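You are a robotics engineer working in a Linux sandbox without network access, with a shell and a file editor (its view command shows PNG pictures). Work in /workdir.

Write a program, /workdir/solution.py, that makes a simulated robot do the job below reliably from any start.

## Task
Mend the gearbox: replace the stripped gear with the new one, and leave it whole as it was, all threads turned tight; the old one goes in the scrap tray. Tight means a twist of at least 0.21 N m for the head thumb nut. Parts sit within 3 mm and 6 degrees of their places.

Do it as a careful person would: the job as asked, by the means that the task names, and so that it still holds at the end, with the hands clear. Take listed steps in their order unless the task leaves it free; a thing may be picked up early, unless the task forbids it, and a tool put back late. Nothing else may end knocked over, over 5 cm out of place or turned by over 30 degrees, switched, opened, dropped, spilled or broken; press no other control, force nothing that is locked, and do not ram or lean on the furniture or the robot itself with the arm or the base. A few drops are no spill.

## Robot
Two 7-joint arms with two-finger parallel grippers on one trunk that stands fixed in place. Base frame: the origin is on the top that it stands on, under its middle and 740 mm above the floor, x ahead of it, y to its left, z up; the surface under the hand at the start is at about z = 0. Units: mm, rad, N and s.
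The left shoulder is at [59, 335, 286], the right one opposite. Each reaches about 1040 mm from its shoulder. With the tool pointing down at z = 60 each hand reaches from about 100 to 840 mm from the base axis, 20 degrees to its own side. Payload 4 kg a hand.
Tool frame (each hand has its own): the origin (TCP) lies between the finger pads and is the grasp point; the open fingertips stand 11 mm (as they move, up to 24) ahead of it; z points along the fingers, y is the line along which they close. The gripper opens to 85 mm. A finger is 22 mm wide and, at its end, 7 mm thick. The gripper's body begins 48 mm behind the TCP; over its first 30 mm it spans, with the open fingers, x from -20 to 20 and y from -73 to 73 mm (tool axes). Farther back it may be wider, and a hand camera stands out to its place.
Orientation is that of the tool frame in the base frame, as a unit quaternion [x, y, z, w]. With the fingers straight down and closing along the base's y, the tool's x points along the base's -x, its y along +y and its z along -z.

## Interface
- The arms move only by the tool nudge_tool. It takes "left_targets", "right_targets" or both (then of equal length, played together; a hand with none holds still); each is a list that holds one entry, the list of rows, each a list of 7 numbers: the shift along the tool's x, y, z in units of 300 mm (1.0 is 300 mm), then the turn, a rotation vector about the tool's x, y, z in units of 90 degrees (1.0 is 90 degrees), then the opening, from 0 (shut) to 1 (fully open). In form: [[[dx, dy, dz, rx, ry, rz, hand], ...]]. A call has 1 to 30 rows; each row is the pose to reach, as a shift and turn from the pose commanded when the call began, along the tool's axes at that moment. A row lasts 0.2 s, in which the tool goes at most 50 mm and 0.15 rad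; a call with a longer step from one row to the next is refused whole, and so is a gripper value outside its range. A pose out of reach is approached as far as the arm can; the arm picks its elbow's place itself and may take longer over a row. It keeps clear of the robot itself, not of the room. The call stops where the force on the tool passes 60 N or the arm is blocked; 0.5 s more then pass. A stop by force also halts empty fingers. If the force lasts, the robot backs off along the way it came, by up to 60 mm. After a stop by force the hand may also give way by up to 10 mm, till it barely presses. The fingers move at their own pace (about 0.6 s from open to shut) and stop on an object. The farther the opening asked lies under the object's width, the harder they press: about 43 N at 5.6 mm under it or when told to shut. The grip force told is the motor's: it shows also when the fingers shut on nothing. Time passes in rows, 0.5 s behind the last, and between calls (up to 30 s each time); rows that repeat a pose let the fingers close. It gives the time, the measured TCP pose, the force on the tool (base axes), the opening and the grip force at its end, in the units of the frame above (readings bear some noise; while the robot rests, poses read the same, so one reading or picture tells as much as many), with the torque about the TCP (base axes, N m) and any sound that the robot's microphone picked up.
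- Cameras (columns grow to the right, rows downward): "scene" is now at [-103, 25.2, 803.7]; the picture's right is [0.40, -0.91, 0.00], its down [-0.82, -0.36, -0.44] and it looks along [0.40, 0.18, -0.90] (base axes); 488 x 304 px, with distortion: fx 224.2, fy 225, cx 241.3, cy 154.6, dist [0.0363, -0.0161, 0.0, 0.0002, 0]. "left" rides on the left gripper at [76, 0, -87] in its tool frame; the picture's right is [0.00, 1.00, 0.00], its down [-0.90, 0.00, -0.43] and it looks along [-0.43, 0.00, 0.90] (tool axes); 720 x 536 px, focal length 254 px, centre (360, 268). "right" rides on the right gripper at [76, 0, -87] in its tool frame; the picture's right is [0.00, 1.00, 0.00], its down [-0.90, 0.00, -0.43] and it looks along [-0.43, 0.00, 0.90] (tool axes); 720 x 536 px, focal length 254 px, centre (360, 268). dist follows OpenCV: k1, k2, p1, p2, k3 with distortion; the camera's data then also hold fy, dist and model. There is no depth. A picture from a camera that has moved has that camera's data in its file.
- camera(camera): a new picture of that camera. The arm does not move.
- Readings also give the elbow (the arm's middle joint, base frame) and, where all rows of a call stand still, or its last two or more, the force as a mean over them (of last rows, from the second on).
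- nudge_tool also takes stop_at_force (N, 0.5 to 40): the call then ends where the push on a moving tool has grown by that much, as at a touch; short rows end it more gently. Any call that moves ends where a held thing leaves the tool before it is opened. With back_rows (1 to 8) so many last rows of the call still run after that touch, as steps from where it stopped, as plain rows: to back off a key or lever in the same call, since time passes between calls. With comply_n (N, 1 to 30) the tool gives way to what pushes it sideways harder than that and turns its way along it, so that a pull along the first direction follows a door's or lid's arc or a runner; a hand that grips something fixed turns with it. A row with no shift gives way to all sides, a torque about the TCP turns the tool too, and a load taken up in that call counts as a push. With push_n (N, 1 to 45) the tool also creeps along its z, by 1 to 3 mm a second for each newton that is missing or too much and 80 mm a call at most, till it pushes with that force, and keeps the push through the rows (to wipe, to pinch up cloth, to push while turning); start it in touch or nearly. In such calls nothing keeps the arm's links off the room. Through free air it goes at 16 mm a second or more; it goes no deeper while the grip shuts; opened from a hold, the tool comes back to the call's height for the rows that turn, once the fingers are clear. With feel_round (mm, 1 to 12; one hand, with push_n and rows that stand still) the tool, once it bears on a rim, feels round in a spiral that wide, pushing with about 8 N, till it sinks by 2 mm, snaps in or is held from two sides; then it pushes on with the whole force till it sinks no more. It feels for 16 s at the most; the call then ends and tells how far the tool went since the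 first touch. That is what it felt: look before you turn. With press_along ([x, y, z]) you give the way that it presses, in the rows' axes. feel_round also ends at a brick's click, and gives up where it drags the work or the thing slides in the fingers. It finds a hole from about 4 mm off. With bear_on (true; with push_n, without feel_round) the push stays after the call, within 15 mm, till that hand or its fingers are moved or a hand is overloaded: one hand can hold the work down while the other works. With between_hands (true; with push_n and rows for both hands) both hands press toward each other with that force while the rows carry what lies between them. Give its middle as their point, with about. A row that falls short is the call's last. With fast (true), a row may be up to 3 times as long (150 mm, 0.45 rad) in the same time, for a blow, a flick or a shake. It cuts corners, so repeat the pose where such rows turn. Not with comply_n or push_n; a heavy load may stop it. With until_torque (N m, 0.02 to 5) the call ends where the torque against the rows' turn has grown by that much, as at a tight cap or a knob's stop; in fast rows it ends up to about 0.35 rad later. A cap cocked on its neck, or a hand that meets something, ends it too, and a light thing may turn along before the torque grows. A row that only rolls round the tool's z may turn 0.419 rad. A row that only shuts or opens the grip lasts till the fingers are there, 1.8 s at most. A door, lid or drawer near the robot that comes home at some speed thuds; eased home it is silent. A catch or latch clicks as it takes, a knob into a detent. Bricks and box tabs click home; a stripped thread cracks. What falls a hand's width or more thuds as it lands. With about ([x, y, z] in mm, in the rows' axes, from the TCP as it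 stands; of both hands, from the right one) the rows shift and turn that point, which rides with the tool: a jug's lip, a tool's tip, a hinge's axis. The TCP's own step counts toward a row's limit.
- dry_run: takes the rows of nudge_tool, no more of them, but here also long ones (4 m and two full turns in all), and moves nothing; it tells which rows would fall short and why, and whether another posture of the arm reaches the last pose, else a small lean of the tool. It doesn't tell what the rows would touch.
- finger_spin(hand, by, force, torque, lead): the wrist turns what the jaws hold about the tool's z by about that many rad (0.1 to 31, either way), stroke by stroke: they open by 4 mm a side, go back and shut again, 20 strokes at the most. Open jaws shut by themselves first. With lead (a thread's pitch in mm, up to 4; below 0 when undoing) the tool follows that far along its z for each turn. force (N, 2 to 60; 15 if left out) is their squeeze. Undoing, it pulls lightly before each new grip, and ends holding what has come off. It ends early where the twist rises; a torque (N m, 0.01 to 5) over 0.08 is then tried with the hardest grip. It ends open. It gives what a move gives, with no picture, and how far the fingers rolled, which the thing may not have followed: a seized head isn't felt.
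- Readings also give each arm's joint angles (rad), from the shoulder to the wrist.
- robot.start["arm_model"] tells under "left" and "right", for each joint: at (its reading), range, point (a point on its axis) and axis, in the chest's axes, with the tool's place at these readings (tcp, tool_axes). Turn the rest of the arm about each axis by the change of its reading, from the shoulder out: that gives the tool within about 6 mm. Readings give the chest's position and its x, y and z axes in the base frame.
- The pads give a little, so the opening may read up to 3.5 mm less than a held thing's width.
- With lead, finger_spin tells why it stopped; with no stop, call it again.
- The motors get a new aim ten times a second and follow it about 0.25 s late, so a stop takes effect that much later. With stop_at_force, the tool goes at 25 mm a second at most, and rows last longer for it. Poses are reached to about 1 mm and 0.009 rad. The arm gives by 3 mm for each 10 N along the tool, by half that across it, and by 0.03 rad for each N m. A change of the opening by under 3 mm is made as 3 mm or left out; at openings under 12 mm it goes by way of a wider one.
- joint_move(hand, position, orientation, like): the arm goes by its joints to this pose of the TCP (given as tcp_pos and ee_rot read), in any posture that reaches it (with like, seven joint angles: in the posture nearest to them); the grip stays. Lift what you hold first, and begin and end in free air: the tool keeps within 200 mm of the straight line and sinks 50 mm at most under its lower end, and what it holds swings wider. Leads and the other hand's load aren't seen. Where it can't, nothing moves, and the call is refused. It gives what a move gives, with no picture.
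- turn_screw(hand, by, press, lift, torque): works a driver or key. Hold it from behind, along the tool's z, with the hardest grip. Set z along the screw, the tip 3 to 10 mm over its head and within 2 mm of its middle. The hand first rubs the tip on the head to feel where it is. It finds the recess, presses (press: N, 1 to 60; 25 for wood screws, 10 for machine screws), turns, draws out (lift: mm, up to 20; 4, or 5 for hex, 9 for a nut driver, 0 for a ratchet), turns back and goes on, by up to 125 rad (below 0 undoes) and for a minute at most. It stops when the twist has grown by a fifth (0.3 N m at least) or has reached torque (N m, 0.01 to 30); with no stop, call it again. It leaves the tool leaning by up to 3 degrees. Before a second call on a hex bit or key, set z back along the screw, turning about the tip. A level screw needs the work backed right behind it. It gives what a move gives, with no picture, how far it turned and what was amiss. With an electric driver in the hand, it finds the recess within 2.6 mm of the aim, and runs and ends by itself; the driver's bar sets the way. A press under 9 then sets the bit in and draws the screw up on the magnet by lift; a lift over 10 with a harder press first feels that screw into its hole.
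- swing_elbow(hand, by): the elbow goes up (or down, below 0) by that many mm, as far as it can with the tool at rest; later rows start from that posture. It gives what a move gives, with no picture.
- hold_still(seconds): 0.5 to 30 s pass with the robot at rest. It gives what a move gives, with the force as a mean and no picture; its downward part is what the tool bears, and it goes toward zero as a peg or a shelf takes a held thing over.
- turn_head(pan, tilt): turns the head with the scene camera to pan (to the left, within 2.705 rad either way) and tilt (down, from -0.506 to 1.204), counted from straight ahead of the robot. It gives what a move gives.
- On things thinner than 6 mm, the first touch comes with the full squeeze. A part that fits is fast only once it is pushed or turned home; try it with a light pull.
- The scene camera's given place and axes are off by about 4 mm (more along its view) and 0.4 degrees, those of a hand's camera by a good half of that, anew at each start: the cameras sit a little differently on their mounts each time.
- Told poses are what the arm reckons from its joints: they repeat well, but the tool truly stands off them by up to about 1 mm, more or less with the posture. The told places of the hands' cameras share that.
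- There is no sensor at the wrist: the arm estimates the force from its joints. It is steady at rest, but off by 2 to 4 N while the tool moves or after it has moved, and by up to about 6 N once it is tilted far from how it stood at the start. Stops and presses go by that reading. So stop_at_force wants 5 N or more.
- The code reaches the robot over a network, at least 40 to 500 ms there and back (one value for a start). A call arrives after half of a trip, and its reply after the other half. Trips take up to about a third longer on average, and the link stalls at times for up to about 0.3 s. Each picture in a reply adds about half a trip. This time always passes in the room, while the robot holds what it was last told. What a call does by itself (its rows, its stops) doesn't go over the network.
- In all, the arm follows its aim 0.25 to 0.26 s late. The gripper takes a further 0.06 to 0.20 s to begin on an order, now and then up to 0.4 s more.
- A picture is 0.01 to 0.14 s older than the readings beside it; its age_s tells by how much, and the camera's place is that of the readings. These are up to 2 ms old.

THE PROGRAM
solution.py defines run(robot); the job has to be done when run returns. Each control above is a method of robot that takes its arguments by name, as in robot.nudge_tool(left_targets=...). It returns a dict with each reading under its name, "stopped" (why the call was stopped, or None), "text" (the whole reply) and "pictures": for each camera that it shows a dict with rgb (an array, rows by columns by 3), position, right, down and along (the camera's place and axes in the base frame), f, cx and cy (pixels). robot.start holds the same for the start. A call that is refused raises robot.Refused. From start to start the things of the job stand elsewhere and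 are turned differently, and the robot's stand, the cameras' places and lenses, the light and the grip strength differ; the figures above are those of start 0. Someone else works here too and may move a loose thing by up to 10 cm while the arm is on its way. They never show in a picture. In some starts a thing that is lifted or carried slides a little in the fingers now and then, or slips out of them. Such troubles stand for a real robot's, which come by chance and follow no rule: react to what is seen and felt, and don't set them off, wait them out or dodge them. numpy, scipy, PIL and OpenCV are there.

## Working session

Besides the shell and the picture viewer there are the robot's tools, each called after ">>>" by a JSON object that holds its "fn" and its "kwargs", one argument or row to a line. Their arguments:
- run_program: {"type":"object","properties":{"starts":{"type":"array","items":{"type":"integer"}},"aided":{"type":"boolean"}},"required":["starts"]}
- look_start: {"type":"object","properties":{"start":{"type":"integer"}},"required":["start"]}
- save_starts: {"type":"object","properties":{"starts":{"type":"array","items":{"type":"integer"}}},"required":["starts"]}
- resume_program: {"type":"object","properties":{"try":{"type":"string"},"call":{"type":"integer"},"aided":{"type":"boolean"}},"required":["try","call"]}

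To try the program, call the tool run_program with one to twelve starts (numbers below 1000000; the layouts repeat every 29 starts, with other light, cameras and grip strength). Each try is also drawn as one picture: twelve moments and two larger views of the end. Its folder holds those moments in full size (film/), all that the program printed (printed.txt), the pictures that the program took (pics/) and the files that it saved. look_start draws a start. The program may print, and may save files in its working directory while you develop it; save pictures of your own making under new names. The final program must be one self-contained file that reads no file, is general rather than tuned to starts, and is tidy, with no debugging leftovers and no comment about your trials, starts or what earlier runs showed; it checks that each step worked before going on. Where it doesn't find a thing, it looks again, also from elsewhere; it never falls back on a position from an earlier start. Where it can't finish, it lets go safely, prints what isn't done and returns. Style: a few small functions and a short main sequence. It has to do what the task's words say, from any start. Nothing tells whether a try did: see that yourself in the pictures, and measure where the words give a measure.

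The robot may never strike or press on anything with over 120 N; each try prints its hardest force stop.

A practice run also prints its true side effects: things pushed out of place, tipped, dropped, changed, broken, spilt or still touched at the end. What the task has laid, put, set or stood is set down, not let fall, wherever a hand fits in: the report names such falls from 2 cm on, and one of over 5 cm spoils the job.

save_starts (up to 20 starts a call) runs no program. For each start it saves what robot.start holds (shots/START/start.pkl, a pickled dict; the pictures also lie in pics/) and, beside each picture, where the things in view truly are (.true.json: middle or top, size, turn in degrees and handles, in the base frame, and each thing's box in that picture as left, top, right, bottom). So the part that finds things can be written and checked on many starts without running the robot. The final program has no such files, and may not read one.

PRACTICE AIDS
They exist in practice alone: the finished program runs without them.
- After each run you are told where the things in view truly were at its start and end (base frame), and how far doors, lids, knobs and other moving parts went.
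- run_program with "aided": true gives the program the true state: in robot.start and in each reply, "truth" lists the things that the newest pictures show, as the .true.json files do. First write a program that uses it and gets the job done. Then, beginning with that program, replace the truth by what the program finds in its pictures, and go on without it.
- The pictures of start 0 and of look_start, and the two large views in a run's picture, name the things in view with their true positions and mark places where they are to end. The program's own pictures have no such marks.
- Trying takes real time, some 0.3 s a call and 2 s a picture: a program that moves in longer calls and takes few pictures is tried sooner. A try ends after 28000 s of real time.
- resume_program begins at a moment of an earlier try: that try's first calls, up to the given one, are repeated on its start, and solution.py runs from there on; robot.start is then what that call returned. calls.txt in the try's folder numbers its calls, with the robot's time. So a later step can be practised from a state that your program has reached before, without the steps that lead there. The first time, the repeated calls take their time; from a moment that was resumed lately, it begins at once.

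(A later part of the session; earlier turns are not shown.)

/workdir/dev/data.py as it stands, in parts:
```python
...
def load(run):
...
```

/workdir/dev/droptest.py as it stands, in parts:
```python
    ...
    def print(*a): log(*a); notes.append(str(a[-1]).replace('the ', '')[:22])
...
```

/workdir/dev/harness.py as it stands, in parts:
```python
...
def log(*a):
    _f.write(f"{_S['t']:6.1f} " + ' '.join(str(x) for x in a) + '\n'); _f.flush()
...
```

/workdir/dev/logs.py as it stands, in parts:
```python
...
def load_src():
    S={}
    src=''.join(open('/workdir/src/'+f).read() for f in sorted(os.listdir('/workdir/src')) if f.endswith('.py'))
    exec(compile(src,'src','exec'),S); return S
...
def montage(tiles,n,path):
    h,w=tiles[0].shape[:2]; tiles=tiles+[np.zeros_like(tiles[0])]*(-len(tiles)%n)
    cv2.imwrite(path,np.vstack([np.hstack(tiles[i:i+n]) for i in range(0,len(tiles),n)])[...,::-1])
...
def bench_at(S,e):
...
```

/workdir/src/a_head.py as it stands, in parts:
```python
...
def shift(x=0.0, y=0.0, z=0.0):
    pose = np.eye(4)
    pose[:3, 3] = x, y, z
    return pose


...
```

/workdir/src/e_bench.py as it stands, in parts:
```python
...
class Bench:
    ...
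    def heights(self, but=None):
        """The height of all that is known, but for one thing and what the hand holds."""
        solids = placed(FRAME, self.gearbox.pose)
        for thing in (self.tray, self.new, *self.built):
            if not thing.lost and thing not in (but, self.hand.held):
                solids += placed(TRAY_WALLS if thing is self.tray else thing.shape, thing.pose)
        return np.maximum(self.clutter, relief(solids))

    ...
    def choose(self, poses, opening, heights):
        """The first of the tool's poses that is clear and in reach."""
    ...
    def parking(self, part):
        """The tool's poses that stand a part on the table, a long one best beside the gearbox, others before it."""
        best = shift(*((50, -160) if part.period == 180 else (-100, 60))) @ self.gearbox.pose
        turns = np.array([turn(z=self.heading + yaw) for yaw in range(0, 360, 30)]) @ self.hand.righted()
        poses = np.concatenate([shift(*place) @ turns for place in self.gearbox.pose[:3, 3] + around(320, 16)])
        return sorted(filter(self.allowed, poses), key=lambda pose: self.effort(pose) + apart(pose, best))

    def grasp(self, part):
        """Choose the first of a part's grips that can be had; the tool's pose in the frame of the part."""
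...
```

```bash
cd /workdir; cat > dev/parksim.py <<'EOF'
"""Offline: park the parts on logged clutter maps, shift each as the mover would, and see whether a grip is left."""
import sys; sys.path.insert(0,'/workdir/dev')
from logs import *
from multiprocessing import Pool
def make(S,e):
    b,T=bench_at(S,e); h=S['Hand'].__new__(S['Hand']); h.held=h.offset=None; h.width=40.; h.shoulder=np.array([59.,335.])
    h.reaches=lambda path: True; b.route=lambda goal: []; b.hand=h; b.heading=90.; return b,T
def work(f):
    S=load_src(); shift,turn=S['shift'],S['turn']; rng=np.random.default_rng(1)
    L,cl=pickle.load(open(f,'rb')); e=next(e for e in L if 'see' in e['by']); e['clutter']=cl
    b,T=make(S,e); h=b.hand; out=[]; marks=[]
    for part in reversed(b.stack):
        g=part.grips[getattr(part,'spin_grip',0)]
        pose=min(part.pose@np.array(g.poses),key=b.effort); h.held,h.offset,h.width=part,S['inverse'](pose)@part.pose,g.width
        obstacles=cv2.dilate(b.heights(),S['brush'](30))
        part.pose=b.choose(b.parking(part),h.width+12,obstacles)@h.offset; part.pose=S['at_height'](part.pose,0); h.held=None
    b.old.lost=True
    for part in (b.new,*b.stack):
        home=part.pose; H=b.heights(part); real=np.where(cl>0,np.where(cl>32,cl,0),H); ok=n=0; pts=S['cloud'](part.shape)
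        for _ in range(400):
            a,r=rng.uniform(0,2*np.pi),rng.uniform(50,100)
            part.pose=S['nudged'](home,np.array([r*np.cos(a),r*np.sin(a),0,0,0,rng.uniform(-13,13)]))
            if S['lookup'](cv2.dilate(real,S['brush'](4)) if 0 else real,S['cells'](S['apply'](part.pose,pts))).max()>0: continue
            n+=1
            try: b.grasp(part); good=True
            except S['Setback']: good=False
            ok+=good; marks.append((part.pose[:2,3].copy(),good))
            if n==30: break
        out.append((ok/max(n,1),home[:2,3].round().astype(int).tolist()))
        part.pose=home
        part.pose=b.gearbox.pose@shift(z=part.seat)
        marks.append((home[:2,3],part))
    im=cv2.cvtColor((255-np.clip(cl*1.2,0,255)).astype(np.uint8),cv2.COLOR_GRAY2RGB); im[S['relief'](S['placed'](S['PLATE'],b.gearbox.pose)+S['placed'](S['TRAY'],b.tray.pose))>0]=(200,200,120)
    for p,g in marks:
        c=tuple(np.round(S['cells'](p)).astype(int).tolist())
        cv2.circle(im,c,*((2,(0,160,0) if g else (255,0,0),-1) if isinstance(g,(bool,np.bool_)) else (5,(0,0,255),1)))
    return f.split('/')[-2],out,np.ascontiguousarray(im[50:500,30:350].transpose(1,0,2)[::-1,::-1])
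if __name__=='__main__':
    F=sorted(f for p in sys.argv[1:] for f in glob.glob(f'/workdir/runs/{p}/log.pkl'))
    with Pool(2) as P: R=P.map(work,F)
    for r,o,_ in R[:int(os.environ.get('N',0))]: print(r,' '.join(f'{a:.2f}@{p[0]},{p[1]}' for a,p in o))
    print('new block collar swash rotor nut',np.mean([[a for a,_ in o] for _,o,_ in R],0).round(3))
    montage([im for _,_,im in R[:9]],3,'/tmp/park.png')
EOF
time N=11 OMP_NUM_THREADS=1 python3 dev/parksim.py '028*' '041*'
```

```text
028_start90 1.00@166,-13 1.00@283,-266 0.87@107,-90 1.00@251,54 0.83@363,-250 1.00@171,-106
028_start91 1.00@166,194 0.70@442,-250 1.00@138,-90 1.00@202,38 1.00@362,-250 1.00@186,-42
028_start92 1.00@158,119 0.90@217,-266 0.87@121,22 1.00@105,-106 0.87@313,-250 0.93@153,-42
028_start93 1.00@170,37 0.93@283,-316 0.97@123,-92 1.00@187,-156 0.97@363,-300 1.00@187,-76
028_start94 1.00@197,69 0.70@218,-315 1.00@138,-187 1.00@122,-107 1.00@314,-299 1.00@154,-43
028_start95 1.00@232,68 0.80@232,-316 0.87@88,-60 1.00@120,-140 0.93@312,-300 1.00@152,-76
028_start96 1.00@238,64 0.63@393,-299 1.00@153,5 1.00@121,-139 1.00@313,-299 1.00@153,-75
028_start97 1.00@240,87 0.93@282,-266 1.00@154,22 1.00@154,-106 0.93@362,-250 1.00@186,-42
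041_start106 1.00@153,31 1.00@267,-267 0.93@123,-75 1.00@187,-139 0.97@363,-251 1.00@187,-59
041_start107 1.00@247,114 0.90@267,-316 1.00@219,-12 1.00@187,-156 1.00@363,-300 1.00@187,-76
041_start108 1.00@234,8 0.60@393,-300 0.93@137,4 1.00@121,-140 1.00@313,-300 1.00@153,-76
new block collar swash rotor nut [1.    0.827 0.948 1.    0.955 0.994]
real	0m25.810s
user	0m43.227s
sys	0m3.401s
```

View /tmp/park.png

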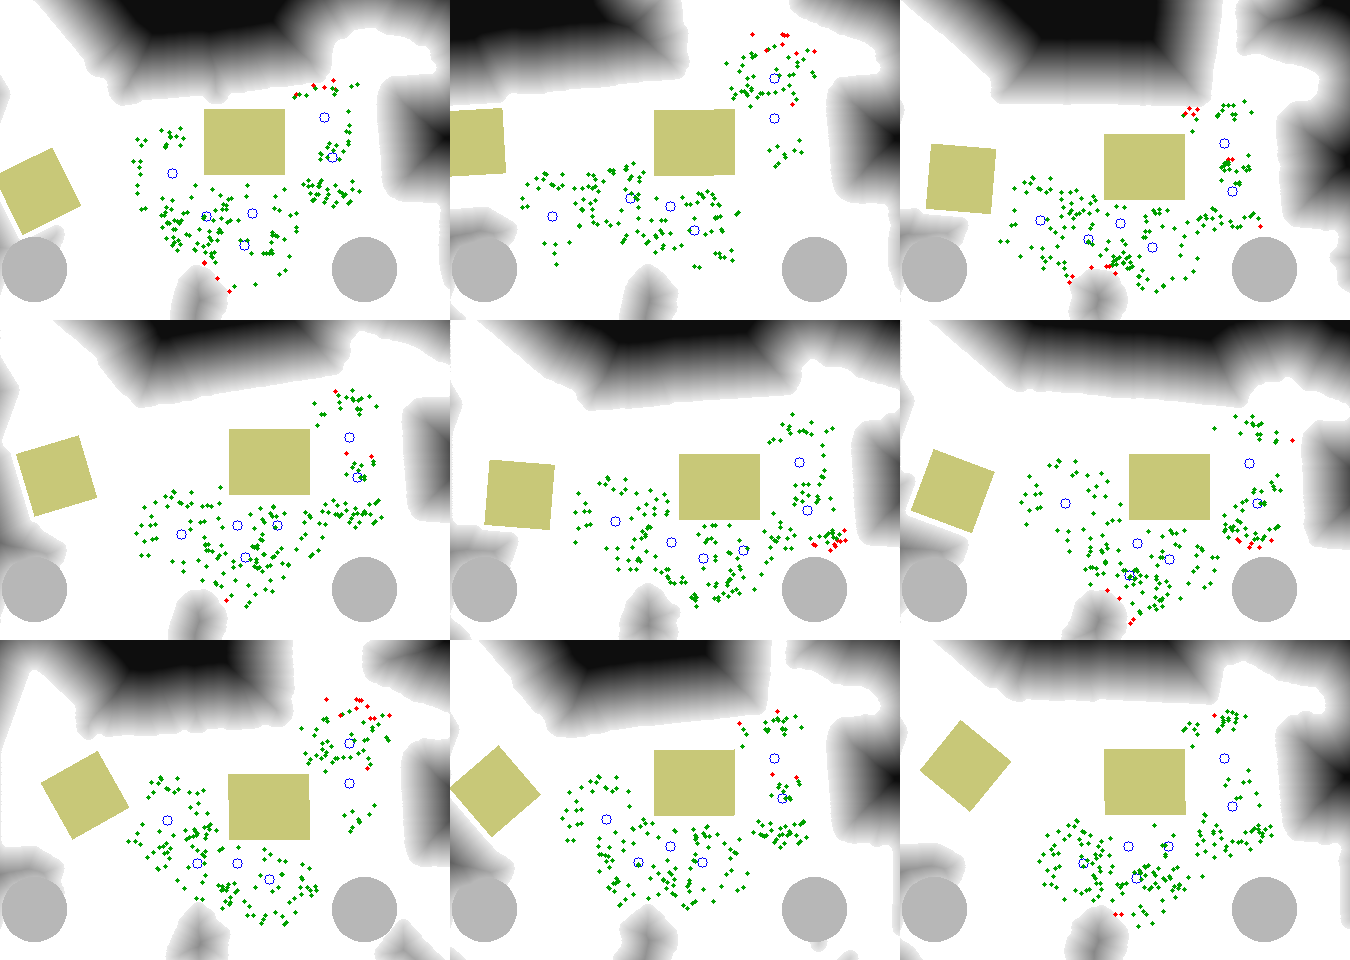

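```bash
cd /workdir; ls; wc -l src/*; cat build.sh; cat src/a_head.py src/b_models.py
```

```text
a.txt
b.txt
build.sh
dev
l.png
m.png
old
pics
runs
shots
solution.py
src
start0
tab.py
   80 src/a_head.py
  180 src/b_models.py
   48 src/c2_map.py
  229 src/c_vision.py
  186 src/d_hand.py
  435 src/e_bench.py
 1158 total
#!/bin/sh
cd /workdir; cat src/a_head.py src/b_models.py src/c_vision.py src/c2_map.py src/d_hand.py src/e_bench.py "$@" > solution.py; python3 -m py_compile solution.py && wc -l solution.py; rm -rf __pycache__
"""Replace the stripped gear of the gearbox, working with the left hand and its camera.

Units are mm, N and degrees unless a name says otherwise. A pose is a 4 x 4 matrix in the
base frame; the frame of a part has its origin in the middle of its foot and z along its bore.
"""
import math
from contextlib import suppress
from dataclasses import dataclass

import cv2
import numpy as np
from scipy.ndimage import maximum_filter1d
from scipy.optimize import least_squares
from scipy.spatial import ConvexHull
from scipy.spatial.transform import Rotation


# ---------------------------------------------------------------- poses

def shift(x=0.0, y=0.0, z=0.0):
    pose = np.eye(4)
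    pose[:3, 3] = x, y, z
    return pose


def turn(x=0.0, y=0.0, z=0.0):
    """Rotation by a rotation vector in degrees."""
    pose = np.eye(4)
    pose[:3, :3] = cv2.Rodrigues(np.radians([x, y, z]))[0]
    return pose


def apply(pose, points):
    return points @ pose[:3, :3].T + pose[:3, 3]


def inverse(pose):
    return np.linalg.inv(pose)


def rotvec(pose):
    return Rotation.from_matrix(pose[:3, :3]).as_rotvec(degrees=True)


def yaw_of(pose):
    return math.degrees(math.atan2(pose[1, 0], pose[0, 0]))


def tilt_of(pose):
    return math.degrees(math.acos(np.clip(pose[2, 2], -1, 1)))


def nudged(pose, by):
    """Shift a pose and turn it about its own origin, both along the base axes."""
    return shift(*(pose[:3, 3] + by[:3])) @ turn(*by[3:]) @ shift(*-pose[:3, 3]) @ pose


def change(start, goal):
    """The nudge that takes one pose to another."""
    return np.r_[goal[:3, 3] - start[:3, 3], rotvec(goal @ inverse(start))]


def at_height(pose, z):
    return shift(z=z - pose[2, 3]) @ pose


def wrap(angle, period=360):
    return (angle + period / 2) % period - period / 2


def alike(a, b, distance, angle):
    """True if two poses differ by less than this along and about each axis."""
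    return bool((np.abs(change(a, b)) < np.repeat((distance, angle), 3)).all())


def apart(a, b):
    """Horizontal distance between two poses."""
    return float(np.linalg.norm(a[:2, 3] - b[:2, 3]))


# ---------------------------------------------------------------- shapes

# Each colour's log(R, G, B) less the table's, and weights on these that rise by about 1 into it.
COLOURS = {
    'background': ((-9.0, -9.0, -9.0), (0.0, 0.0, 0.0)),
    'hole': ((-9.0, -9.0, -9.0), (-0.2, -0.2, -0.2)),
    'steel': ((-0.4, -0.4, -0.4), (0.2, 0.2, 0.2)),
    'red': ((-0.1, -1.4, -1.5), (0.8, -0.4, -0.4)),
    'black': ((-1.7, -1.7, -1.7), (-0.4, -0.4, -0.4)),
    'green': ((-1.0, -0.3, -0.8), (-1.0, 1.6, -0.6)),
    'blue': ((-1.7, -1.1, -0.5), (-0.8, 0.0, 0.8)),
    'brass': ((-0.3, -0.5, -1.2), (0.0, 1.2, -1.2)),
    'tan': ((-0.25, -0.35, -0.65), (-0.6, 4.9, -4.3)),
}
TINTS, WEIGHTS = np.array(list(COLOURS.values())).transpose(1, 0, 2)
BACKGROUND, HOLE, STEEL, RED = range(4)


def prism(colour, corners, z0, z1, at=np.eye(4)):
    """A convex solid: its colour and its vertices."""
    return colour, apply(at, np.array([(x, y, z) for z in (z0, z1) for x, y in corners], float))


def box(colour, x, y, z0, z1, at=np.eye(4)):
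    return prism(colour, [(-x, -y), (x, -y), (x, y), (-x, y)], z0, z1, at)


def disc(colour, radius, z0, z1, at=np.eye(4)):
    angles = np.linspace(0, 2 * math.pi, 36, endpoint=False)
    return prism(colour, radius * np.c_[np.cos(angles), np.sin(angles)], z0, z1, at)


def rod(colour, radius, start, end, height, yaw):
    """A level cylinder that points away from the bore."""
    return disc(colour, radius, start, end, turn(z=yaw) @ shift(z=height) @ turn(y=90))


def faces(colour, radius, height, at=np.eye(4)):
    """A round mark on both ends of a part."""
    return [disc(colour, radius, z, z, at) for z in (0, height)]


def gear_shape(colour):
    return [disc(colour, 40.7, 0, 9), disc('steel', 14, 22, 23), *faces('hole', 5.3, 23)]


def block_shape():
    corners = [(i * x, j * y) for x, y in ((64, 9), (58, 15)) for i in (1, -1) for j in (1, -1)]
    return [prism('red', corners, 0, 12), *faces('steel', 11.7, 12)]


def swash_shape():
    pins = [rod('steel', *size, 5, yaw) for size in ((1.5, 24, 29), (2.6, 29, 34)) for yaw in (30, 150, 270)]
    return [disc('blue', 23.8, 0, 9.5), disc('steel', 14.2, 17, 18), *faces('hole', 5.3, 18), *pins]


def rotor_shape():
    solids = [disc('black', 15, 0, 30)]
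    for yaw in (0, 180):
        fork = turn(z=yaw) @ shift(x=55)
        solids += [rod('steel', 6, 15, 22, 20, yaw), rod('black', 8, 22, 43, 20, yaw),
                   box('black', 12, 8, 12, 15, fork), box('black', 12, 8.1, 25, 27.5, fork)]
    return solids


def placed(shape, pose):
    return [(colour, apply(pose, vertices)) for colour, vertices in shape]


def cloud(shape, spacing=5.0):
    """Points that fill the solids."""
    points = []
    for _, vertices in shape:
        lines = (np.linspace(low, high, 2 + int((high - low) / spacing))
                 for low, high in zip(vertices.min(0), vertices.max(0)))
        grid = np.stack(np.meshgrid(*lines), -1).reshape(-1, 3)
        planes = ConvexHull(vertices, qhull_options='QJ').equations
        points += [vertices, grid[(grid @ planes[:, :3].T + planes[:, 3]).max(1) < 0.01]]
    return np.concatenate(points)


def span(shape, pose=np.eye(4)):
    """The lowest and the highest z of the solids at a pose."""
    z = apply(pose, np.concatenate([vertices for _, vertices in shape]))[:, 2]
    return z.min(), z.max()


PIN_TOP = 70
MAST_SHOULDER = 129
MAST_TOP = 142
THREAD_START = 136
THREAD_TURNS = 6
TRAY_FLOOR = 4
PLATE = [box('black', 80, 65, 0, 6), disc('brass', 7, 32, 42, shift(y=49))]
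FRAME = [*PLATE, box('steel', 61, 44, 6, 30, shift(y=12)), disc('steel', 5, 30, MAST_TOP),
         *(disc('steel', radius, 30, top, shift(x)) for x in (-52, 52) for radius, top in ((6, 56), (2.5, PIN_TOP)))]
TRAY = [box('red', 64.5, 64.5, 0, 25.5)]
TRAY_WALLS = [box('red', 65, 65, 0, TRAY_FLOOR),
              *(box('red', 2.5, 65, 0, 26, turn(z=yaw) @ shift(62.5)) for yaw in range(0, 360, 90))]


# ---------------------------------------------------------------- parts and their grips

ALL_ROUND = range(0, 360, 15)
ACROSS = (0, 180)
TUMBLES = [turn(x=0), turn(x=-90), turn(x=180)]


def tool(yaw, pitch=0.0):
    """Fingers down; with pitch the wrist leans toward yaw and the camera comes over the fingertips."""
    return turn(z=yaw) @ turn(y=180 + pitch)


def tip_ahead(opening):
    """How far the fingertips stand ahead of the TCP."""
    return 53 * math.sqrt(1 - (opening / 114 - 0.079) ** 2) - 28.8


@dataclass(eq=False)
class Grip:
    width: float                    # between the jaws
    poses: list                     # of the tool in the frame of the part, all as good


@dataclass(eq=False)
class Thing:
    """Something to be found; a part of the gearbox also tells where it sits and how it is taken."""
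    name: str
    shape: list
    period: int                     # turn after which it looks the same; 0 if it is round
    seat: float = 0.0               # height of its foot in the gearbox
    grips: tuple = ()               # the first serves at the mast, the others to get it free and upright
    reversible: bool = False        # looks the same with either end up
    play: float = 20.0              # seen this near to its seat, it can be nowhere else
    pose: np.ndarray = None
    lost: bool = True


def clasp(width, frames, pitch, yaws, depth=6):
    """A grip with the wrist toward one of the yaws and the fingertips this far past the origin of one of the frames."""
    reach = shift(z=depth - tip_ahead(width))
    return Grip(width, [frame @ tool(yaw + 180 * (pitch < 0), pitch) @ reach for frame in frames for yaw in yaws])


def from_above(width, lip, pitches=(30, 0), yaws=ALL_ROUND):
    """Grips on an upright part, the fingertips lip above its foot; with pitch the mast passes the palm."""
    heights = (lip + 10 * math.cos(lean) + 11 * math.sin(lean) for lean in np.radians(pitches))
    return [clasp(width, [shift(z=z)], pitch, yaws, 10) for pitch, z in zip(pitches, heights)]


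def by_rim(width, z, yaws=ALL_ROUND):
    """Grips across a round part on its side or overturned; the first ones turn it up the farthest."""
    return [clasp(width, [shift(z=z)], pitch, yaws) for pitch in (55, 90, -120, -140, -165)]


def by_arm(width, z, rolls):
    """Grips beside the middle of a long part, rolled about its length."""
    return [clasp(width, [shift(x, 0, z) @ turn(x=angle) for x in (33, -33) for angle in {roll, -roll}], 0, ACROSS)
            for roll in rolls]


def make_gear(name, colour):
    return Thing(name, gear_shape(colour), 0, 32, from_above(28, 10) + by_rim(81, 4.5))


def make_stack():
    """What sits on the mast above the gear, from the bottom up."""
    collar = [disc('brass', 10.9, 0, 14), *faces('hole', 5.3, 14)]
    nut = [disc('background', 15.8, 0, 13), *faces('steel', 15.6, 13), *faces('hole', 3.05, 13)]
    block_grips = from_above(30, 1.5, yaws=ACROSS) + by_arm(30, 8, [0]) + by_arm(30, 12.5, [0]) + by_arm(12, 6, [90])
    rotor_grips = (from_above(30, 7, yaws=(0, 180, 20, 160, 200, 340)) + by_arm(16, 20, (0, 70, 90))
                   + by_rim(30, 15, ACROSS) + by_arm(16, 20, [170]))
    nut_grips = from_above(31, 2.5, (0, 30)) + from_above(31, 6.5) + by_rim(31, 6.5)
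    return [Thing('bearing block', block_shape(), 180, 56, block_grips, True, play=7),
            Thing('shaft collar', collar, 0, 68, from_above(22, 1.5) + from_above(22, 6.5) + by_rim(22, 7), True),
            Thing('swash plate', swash_shape(), 120, 82, from_above(28, 11) + by_rim(48, 3.5, (30, 150, 270))),
            Thing('rotor head', rotor_shape(), 180, 100, rotor_grips),
            Thing('thumb nut', nut, 0, 130, nut_grips, True)]
```

```bash
cd /workdir; cat src/e_bench.py
```

```text
# ---------------------------------------------------------------- bench

LOOKOUTS = [shift(x, y, 330) @ tool(yaw, 28) for x, y, yaw in (
    (290, 200, 70), (290, 20, 90), (290, -150, 90), (270, 330, 30), (380, 150, 90), (220, -280, 90))]
POSTURE = [0.0, 0.4, -0.4, 1.8, -0.3, 0.8, 1.9]
PARKED = shift(330, -480, 430) @ tool(0), [-0.9, 0.2, -0.3, 1.4, 0.0, 1.5, 2.0]
PROBES = [np.array([x, y, 0, 0, 0, yaw]) for x, y, yaw in (
    (0, 0, 0), (0, 0, 0), (1.2, 0, 0.8), (-1.2, 0, -0.8), (0, 1.2, 1.6), (0, -1.2, -1.6),
    (1.6, 1.6, 0.4), (-1.6, -1.6, -0.4), (1.6, -1.6, 2.4), (-1.6, 1.6, -2.4))]
GLIMPSED, SEEN = 0.3, 0.55


class Bench:
    """What is known about the table, and the moves of the working hand over it."""

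    def __init__(self, robot):
        self.robot, self.hand, self.other = robot, Hand(robot, 'left'), Hand(robot, 'right')
        self.old, self.new = make_gear('stripped gear', 'tan'), make_gear('new gear', 'green')
        self.stack = make_stack()
        self.built = [self.old, *self.stack]
        whole = PLATE + [solid for part in self.built for solid in placed(part.shape, shift(z=part.seat))]
        self.gearbox, self.tray = Thing('gearbox', whole, 360), Thing('scrap tray', TRAY, 90)
        self.clutter, self.heading, self.grip = None, 90.0, None

    # Seeing

    def survey(self):
        """Find the gearbox, the new gear and the tray, and map what else stands about."""
        self.other.rest_at(*PARKED)
        self.hand.rest_at(LOOKOUTS[0], POSTURE)
        scores, views = dict.fromkeys((self.gearbox, self.new, self.tray), SEEN), []
        for lookout in LOOKOUTS:
            self.hand.move(lookout)
            views.append(self.hand.look())
            for thing in scores:
                poses = [at_height(shift(*lookout[:3, 3]), 0) @ turn(z=yaw) for yaw in range(0, thing.period or 1, 10)]
                _, pose = scan(views[-1:], thing.shape, poses, around(300, 5), 5)
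                score, pose = track(views[-1], thing.shape, pose, thing.period, around(20, 1.3))
                if score > scores[thing]:
                    scores[thing], thing.pose, thing.lost = score, pose, False
            if len(views) >= 3 and not any(thing.lost for thing in scores):
                break
        else:
            raise Setback('not found: ' + ', '.join(thing.name for thing in scores if thing.lost))
        views += self.calibrate()
        bases = [disc('steel', 64, 0, 60, shift(*arm['point'][0][:2]))
                 for arm in (self.robot.start['arm_model'][side] for side in ('left', 'right'))]
        known = [solid for thing in scores for solid in placed(thing.shape, thing.pose)]
        self.clutter = np.maximum(clutter_heights(views, known), relief(bases))

    def calibrate(self):
        """Measure the mast from several sides, and with it how the camera sits on the hand."""
        box, views = self.gearbox, []
        self.hand.mount, self.heading = np.eye(4), 90 + wrap(yaw_of(box.pose) - 90, 180)
        for yaw, pitch in ((self.heading, 30), (0, 0), (110, 0), (215, 0)):
            self.hand.move(shift(*box.pose[:2, 3], 195) @ tool(yaw, pitch))
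            views.append(self.hand.look())
            if pitch:
                _, box.pose = max((track(views[0], box.shape, box.pose @ turn(z=half), 360) for half in (0, 180)),
                                  key=lambda found: found[0])
        box.pose, self.hand.mount = refine(views, box.shape, box.pose, (5, 5, 5, 0, 0, 3), (2, 2, 3, 0.3, 0.3, 0.3))
        if min(match(view, box.shape, box.pose) for view in views) < 0.45:
            raise Setback('the gearbox does not show clearly')
        box.pose, self.heading = at_height(box.pose, 0), 90 + wrap(yaw_of(box.pose) - 90, 180)
        for part in self.built:
            part.pose, part.lost = box.pose @ shift(z=part.seat), False
        return views

    def on_mast(self, part):
        return apart(part.pose, self.gearbox.pose) < 4 and part.pose[2, 3] < MAST_TOP and tilt_of(part.pose) < 20

    def heights(self, but=None):
        """The height of all that is known, but for one thing and what the hand holds."""
        solids = placed(FRAME, self.gearbox.pose)
        for thing in (self.tray, self.new, *self.built):
            if not thing.lost and thing not in (but, self.hand.held):
                solids += placed(TRAY_WALLS if thing is self.tray else thing.shape, thing.pose)
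        return np.maximum(self.clutter, relief(solids))

    def spot(self, view, thing, lying, radius):
        """Where within a radius a thing that lies like this fits the picture best."""
        places = lying[:3, 3] + around(radius, 4)
        places = places[lookup(self.clutter, cells(places)) < 30]
        if thing.lost:
            places[:, 2] -= span(thing.shape, lying)[0]
        if thing.lost and thing.seat:
            places[:, 2] += lookup(self.heights(), cells(places))
        places = places[np.linalg.norm(places[:, :2] - self.gearbox.pose[:2, 3], axis=1) > 20]
        period = thing.period if abs(lying[2, 2]) > 0.7 else 360
        yaws = np.arange(-period / 2, period / 2, 10) if period else [0]
        poses = [nudged(lying, [0, 0, 0, 0, 0, yaw]) for yaw in yaws]
        _, pose = scan([view], thing.shape, poses, places - lying[:3, 3], 4)
        return track(view, thing.shape, pose, period)

    def spot_on_mast(self, view, part):
        """How far down the mast a part is, and how it is turned."""
        shape, top = part.shape, part.seat + span(part.shape)[1]
        if top < MAST_TOP:
            shape = [solid for solid in shape if solid[0] != 'hole']
            view.hide(placed([disc('steel', 5, top, MAST_TOP)], self.gearbox.pose))
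        pose = shift(*self.gearbox.pose[:2, 3], part.pose[2, 3]) @ turn(z=yaw_of(part.pose))
        if part.lost:
            poses = [at_height(pose, z) @ turn(z=yaw) for yaw in range(0, part.period or 1, 10)
                     for z in (part.seat, PIN_TOP, MAST_SHOULDER, MAST_TOP) if z >= part.seat]
            _, pose = scan([view], shape, poses, around(0, 1), 3, exposed=0.4)
        score, pose = track(view, shape, pose, part.period, around(0, 1), lift=4, exposed=0.4)
        pose[:3, 3] = *self.gearbox.pose[:2, 3], part.seat if abs(pose[2, 3] - part.seat) < part.play else pose[2, 3]
        return score, pose

    def look_for(self, thing):
        """A new picture in which the other loose parts are masked."""
        view = self.hand.look()
        for other in (self.new, *self.built):
            if other is not thing and not other.lost and not self.on_mast(other):
                view.hide(placed(other.shape, other.pose))
        return view

    def see(self, thing):
        """Measure a thing anew, which may have been moved; it counts as lost if it does not show."""
        view = self.look_for(thing)
        if self.on_mast(thing):
            score, pose = self.spot_on_mast(view, thing)
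        else:
            score, pose = track(view, thing.shape, thing.pose, thing.period)
            score, pose = max((score + 0.05, pose), self.spot(view, thing, thing.pose, 115), key=lambda found: found[0])
        thing.lost = score < SEEN
        if not thing.lost:
            thing.pose = pose
        return not thing.lost

    def look_from(self, goal, thing):
        """A list with the picture from a pose, empty if the hand can't get there."""
        if not (self.allowed(goal) and self.hand.reaches(self.route(goal))):
            return []
        self.travel(goal)
        return [self.look_for(thing)]

    def study(self, part, place):
        """Measure from three sides how a part lies at about a place."""
        sides = np.array([shift(x, y) @ tool(0, 30) for x, y in ((20, 80), (100, 0), (20, -80))])
        rounds = [shift(*place, 90) @ turn(z=yaw) @ sides for yaw in ALL_ROUND]
        goals = min(rounds, key=lambda goals: sum(self.effort(goal) if self.allowed(goal) else 1000 for goal in goals))
        views = [view for goal in goals for view in self.look_from(goal, part)]
        score, pose = locate(views, part, place) if len(views) > 1 else (0, part.pose)
        if tilt_of(pose) < 5 and pose[2, 3] < 4:
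            pose = shift(*pose[:2, 3]) @ turn(z=yaw_of(pose))
        return score, pose

    def search(self, thing):
        """Look for a lost thing from over where it was, then from the lookouts."""
        above = [(shift(*thing.pose[:2, 3], 220) @ tool(yaw, 30), 200) for yaw in (self.heading, 0)]
        here, doubts = shift(*thing.pose[:2, 3]) @ turn(z=yaw_of(thing.pose)), []
        for lookout, radius in above + [(pose, 500) for pose in LOOKOUTS]:
            for view in self.look_from(lookout, thing):
                view.hide([disc('steel', 15, 0, 15, shift(*pose[:2, 3])) for _, pose in doubts])
                found = [self.spot(view, thing, here @ way, radius) for way in TUMBLES[:3 if thing.seat else 1]]
                score, pose = max(found, key=lambda found: found[0] - tilt_of(found[1]) / 1000)
                if thing.seat:
                    on_mast = self.spot_on_mast(view, thing)
                    if on_mast[0] > max(SEEN, 0.85 * score):
                        score, pose = on_mast
                    elif score > GLIMPSED:
                        score, pose = self.study(thing, (pose @ shift(z=span(thing.shape)[1] / 2))[:2, 3])
                        doubts.append((score, pose))
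                if score > SEEN:
                    thing.pose, thing.lost = pose, False
                    return
        raise Setback(f'the {thing.name} is not to be seen')

    def find(self, thing):
        if thing.lost or not self.see(thing):
            self.search(thing)

    # Moving

    def route(self, goal):
        """The way to the goal, or to as low over it as is clear; a load is carried no higher than need be."""
        hand, heights = self.hand, np.maximum(cv2.dilate(self.heights(), brush(12)), 32) + 8
        way, bulk = hand.way(goal), cloud(hand.shape())
        floors = [pose[2, 3] + sunk(heights, apply(pose, bulk)) for pose in way]
        needs = maximum_filter1d(floors, 3)
        ahead = np.maximum.accumulate(needs[::-1])[::-1]
        behind, direct = np.maximum.accumulate(needs), np.array(way)[:, 2, 3]
        levels = np.minimum(ahead, behind) if hand.held else np.maximum(ahead, direct)
        first, *middle, last = map(at_height, way, levels)
        corners = [hand.pose, first, first, *middle, last, last, at_height(goal, max(floors[-1], goal[2, 3]))]
        return [pose for leg in zip(corners, corners[1:]) for pose in steps(*leg, 25)]

    def travel(self, goal):
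        self.hand.follow(self.route(goal))

    def choose(self, poses, opening, heights):
        """The first of the tool's poses that is clear and in reach."""
        bulk, failed = cloud(self.hand.shape(opening), 4), []
        for pose in poses:
            if sunk(heights, apply(pose, bulk)) < 1 and not any(alike(pose, other, 48, 12) for other in failed):
                if self.hand.reaches([*self.route(pose), pose]):
                    return pose
                failed.append(pose)
        raise Setback('no pose of the hand is clear and in reach')

    def effort(self, pose):
        """How awkward a pose of the tool is; at the mast, only how far it is off the usual heading."""
        askew = abs(wrap(heading_of(pose) - self.heading))
        if apart(pose, self.gearbox.pose) < 20:
            return askew
        return self.hand.strain(pose) + 0.3 * askew + 300 * abs(pose[2, 1])

    def allowed(self, pose):
        """True where the tool points down, the arm is at ease and the wrist keeps off what stands behind."""
        beyond = wrist_of(pose)[0] - self.gearbox.pose[0, 3]
        return tilt_of(pose) > 115 and self.hand.strain(pose) < 250 and beyond < 185

    def handiest(self, poses):
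        return sorted(filter(self.allowed, poses), key=self.effort)

    def parking(self, part):
        """The tool's poses that stand a part on the table, a long one best beside the gearbox, others before it."""
        best = shift(*((50, -160) if part.period == 180 else (-100, 60))) @ self.gearbox.pose
        turns = np.array([turn(z=self.heading + yaw) for yaw in range(0, 360, 30)]) @ self.hand.righted()
        poses = np.concatenate([shift(*place) @ turns for place in self.gearbox.pose[:3, 3] + around(320, 16)])
        return sorted(filter(self.allowed, poses), key=lambda pose: self.effort(pose) + apart(pose, best))

    def grasp(self, part):
        """Choose the first of a part's grips that can be had; the tool's pose in the frame of the part."""
        heights = self.heights(part)
        for self.grip in part.grips:
            with suppress(Setback):
                pose = self.choose(self.handiest(part.pose @ self.grip.poses), self.grip.width + SPARE, heights)
                return inverse(part.pose) @ pose
        raise Setback(f'the fingers cannot get at the {part.name}')

    def reach(self, part):
        """Bring the open jaws round a part, looking again on the way."""
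        for _ in range(6):
            if part.lost:
                self.search(part)
            expected, grasp = part.pose, self.grasp(part)
            self.hand.grip(self.grip.width + SPARE)
            self.travel(expected @ grasp)
            if self.see(part) and alike(expected, part.pose, 8, 8):
                break
        else:
            raise Setback(f'the {part.name} does not stay in view')
        goal = part.pose @ grasp
        self.hand.move(at_height(goal, self.hand.pose[2, 3]))
        if self.hand.feel(goal[2, 3] - self.hand.pose[2, 3], 10) and self.hand.pose[2, 3] > goal[2, 3] + 4:
            raise Setback(f'the fingers met something on the way to the {part.name}')

    def take(self, part):
        if self.hand.held is not part:
            self.reach(part)
            self.hand.grip(0)
            if abs(self.hand.width - self.grip.width) > 3.5:
                raise Setback(f'the fingers missed the {part.name}')
            self.hand.hold(part)

    def take_upright(self, part):
        """Take a part by its first grip; one that has tumbled or is hemmed in is laid aside first."""
        for _ in range(4):
            self.take(part)
            if self.grip is part.grips[0] and tilt_of(part.pose) < 3:
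                return
            self.lay_aside(part)
        raise Setback(f'the {part.name} does not come to stand upright')

    def lift_off(self, part):
        if self.on_mast(part) and self.hand.feel(MAST_TOP + 8 - part.pose[2, 3], 15):
            raise Setback(f'the {part.name} sticks on the mast')

    def lower(self, floor, force=6):
        """Let the load down until it touches; how far above the floor it then is."""
        self.hand.feel(floor - 6 - self.hand.bottom(), force)
        return self.hand.bottom() - floor

    def release(self):
        self.hand.release()
        self.travel(self.hand.pose)

    def set_down(self, part, floor):
        if self.lower(floor) > 10:
            raise Setback(f'something is under the {part.name}')
        part.lost = tilt_of(part.pose) > 5
        part.pose = shift(*part.pose[:2, 3], floor) @ turn(z=yaw_of(part.pose))
        self.hand.release()
        self.hand.move(self.hand.pose @ shift(z=-20))
        self.travel(self.hand.pose)
        self.find(part)

    # Steps of the job

    def unscrew(self, nut):
        self.reach(nut)
        if self.hand.spin('come off', by=-25, force=30, lead=-1.0) is None:
            raise Setback('the nut does not come off')
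        nut.pose = self.hand.measured @ inverse(nut.grips[0].poses[0])
        self.hand.hold(nut)

    def lay_aside(self, part):
        """Put a part on a free patch of the table beside the gearbox, as upright as the hand can turn it."""
        self.take(part)
        self.lift_off(part)
        obstacles = cv2.dilate(self.heights(), brush(30))
        self.travel(self.choose(self.parking(part), self.hand.width + SPARE, obstacles))
        self.set_down(part, 0)

    def in_tray(self, gear):
        return np.abs((inverse(self.tray.pose) @ gear.pose)[:3, 3]).max() < 25

    def scrap(self, gear):
        self.take_upright(gear)
        self.lift_off(gear)
        for _ in range(5):
            if self.tray.lost:
                self.search(self.tray)
            expected = self.tray.pose
            turns = np.array([turn(z=self.heading + yaw) for yaw in ALL_ROUND]) @ self.hand.righted()
            poses = self.handiest(shift(*expected[:2, 3], TRAY_FLOOR) @ turns)
            self.travel(self.choose(poses, self.hand.width + SPARE, self.heights()))
            if self.see(self.tray) and apart(expected, self.tray.pose) < 6:
                break
        self.set_down(gear, TRAY_FLOOR)
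        if not (self.see(self.tray) and self.in_tray(gear)):
            raise Setback('the stripped gear is not in the tray')

    def over_seat(self, part):
        """The tool's pose that has the held part over its seat, at its present height."""
        heading = self.heading
        if part.period:
            heading += wrap(yaw_of(self.gearbox.pose) + heading_of(inverse(self.hand.offset)) - heading, part.period)
        return shift(*self.gearbox.pose[:2, 3], self.hand.bottom()) @ turn(z=heading) @ self.hand.righted()

    def slide_on(self, part):
        """Let the held part down the mast; where it catches, try a little to the side."""
        if not self.on_mast(part):
            self.travel(self.over_seat(part))
        for probe in PROBES:
            if part.pose[2, 3] > MAST_TOP - 15:
                score, pose = track(self.hand.look(), part.shape, part.pose, part.period, lift=1, exposed=0.3)
                if score > SEEN:
                    part.pose = pose
                    self.hand.hold(part)
            self.hand.move(nudged(self.hand.pose, change(self.hand.measured, self.over_seat(part)) + probe))
            if self.lower(part.seat, 8) < 4:
                return
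            self.hand.feel(4, 15)
        raise Setback(f'the {part.name} does not go down to its seat')

    def seated(self, part):
        error = change(self.gearbox.pose @ shift(z=part.seat), part.pose)
        return self.on_mast(part) and abs(error[2]) < 5 and (not part.period or abs(wrap(error[5], part.period)) < 2.5)

    def fit(self, part):
        for _ in range(4):
            self.take_upright(part)
            self.slide_on(part)
            self.release()
            self.find(part)
            if self.seated(part):
                return
        raise Setback(f'the {part.name} does not sit right')

    def screw_on(self, nut):
        if self.on_mast(nut):
            self.unscrew(nut)
            self.lay_aside(nut)
        nut.seat = THREAD_START
        self.fit(nut)
        self.reach(nut)
        tighten = dict(force=20, lead=1.0, torque=0.35)
        turns = self.hand.spin('rose to the torque', by=25, **tighten)
        if turns is None or abs(turns - THREAD_TURNS) > 1.3:
            raise Setback('the nut does not get tight at the end of its thread')
        for _ in range(3):          # a jolt can end the turning short of the torque
            self.hand.call('finger_spin', by=0.5, **tighten)
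        self.release()

    def let_go(self):
        """Stand down what the hand holds, open it and lift it clear."""
        part = self.hand.held
        if part:
            try:
                self.lay_aside(part)
            except Setback:
                if self.hand.held:
                    self.lower(0)
                part.lost = True
        self.hand.release()
        with suppress(Setback):
            self.hand.move(at_height(self.hand.pose, max(300, self.hand.pose[2, 3])))
            self.hand.move(LOOKOUTS[0])
        if self.hand.pose[2, 3] < 200:
            raise Setback('the hand does not come clear')
        self.hand.rest_at(LOOKOUTS[0], POSTURE)

    def make_room(self, part):
        """Move the loose parts that lie close to one that gives trouble."""
        self.search(part)
        for other in (self.new, *self.stack):
            if other is not part and not (other.lost or self.on_mast(other)) and apart(other.pose, part.pose) < 90:
                self.lay_aside(other)

    def attempt(self, step, *things):
        """Do a step of the job, starting it anew after a setback; True once it has worked."""
        for retry in range(6):
            try:
                if retry:
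                    self.let_go()
                if retry == 2 and things:
                    self.make_room(*things)
                step(*things)
                return True
            except Setback as setback:
                print('Setback:', setback)
                for thing in things:
                    thing.lost = thing is not self.hand.held
        return False


def run(robot):
    bench = Bench(robot)
    *stack, nut = bench.stack
    plan = [(bench.survey,), (bench.unscrew, nut),
            *((bench.lay_aside, part) for part in (nut, *reversed(stack))),
            (bench.scrap, bench.old),
            *((bench.fit, part) for part in (bench.new, *stack)),
            (bench.screw_on, nut)]
    while plan and bench.attempt(*plan[0]):
        plan.pop(0)
    with suppress(Setback):
        bench.let_go()
    for step, *things in plan:
        print('Not done:', step.__name__.replace('_', ' '), *(thing.name for thing in things))
    if not plan:
        print('The gearbox is mended.')
```

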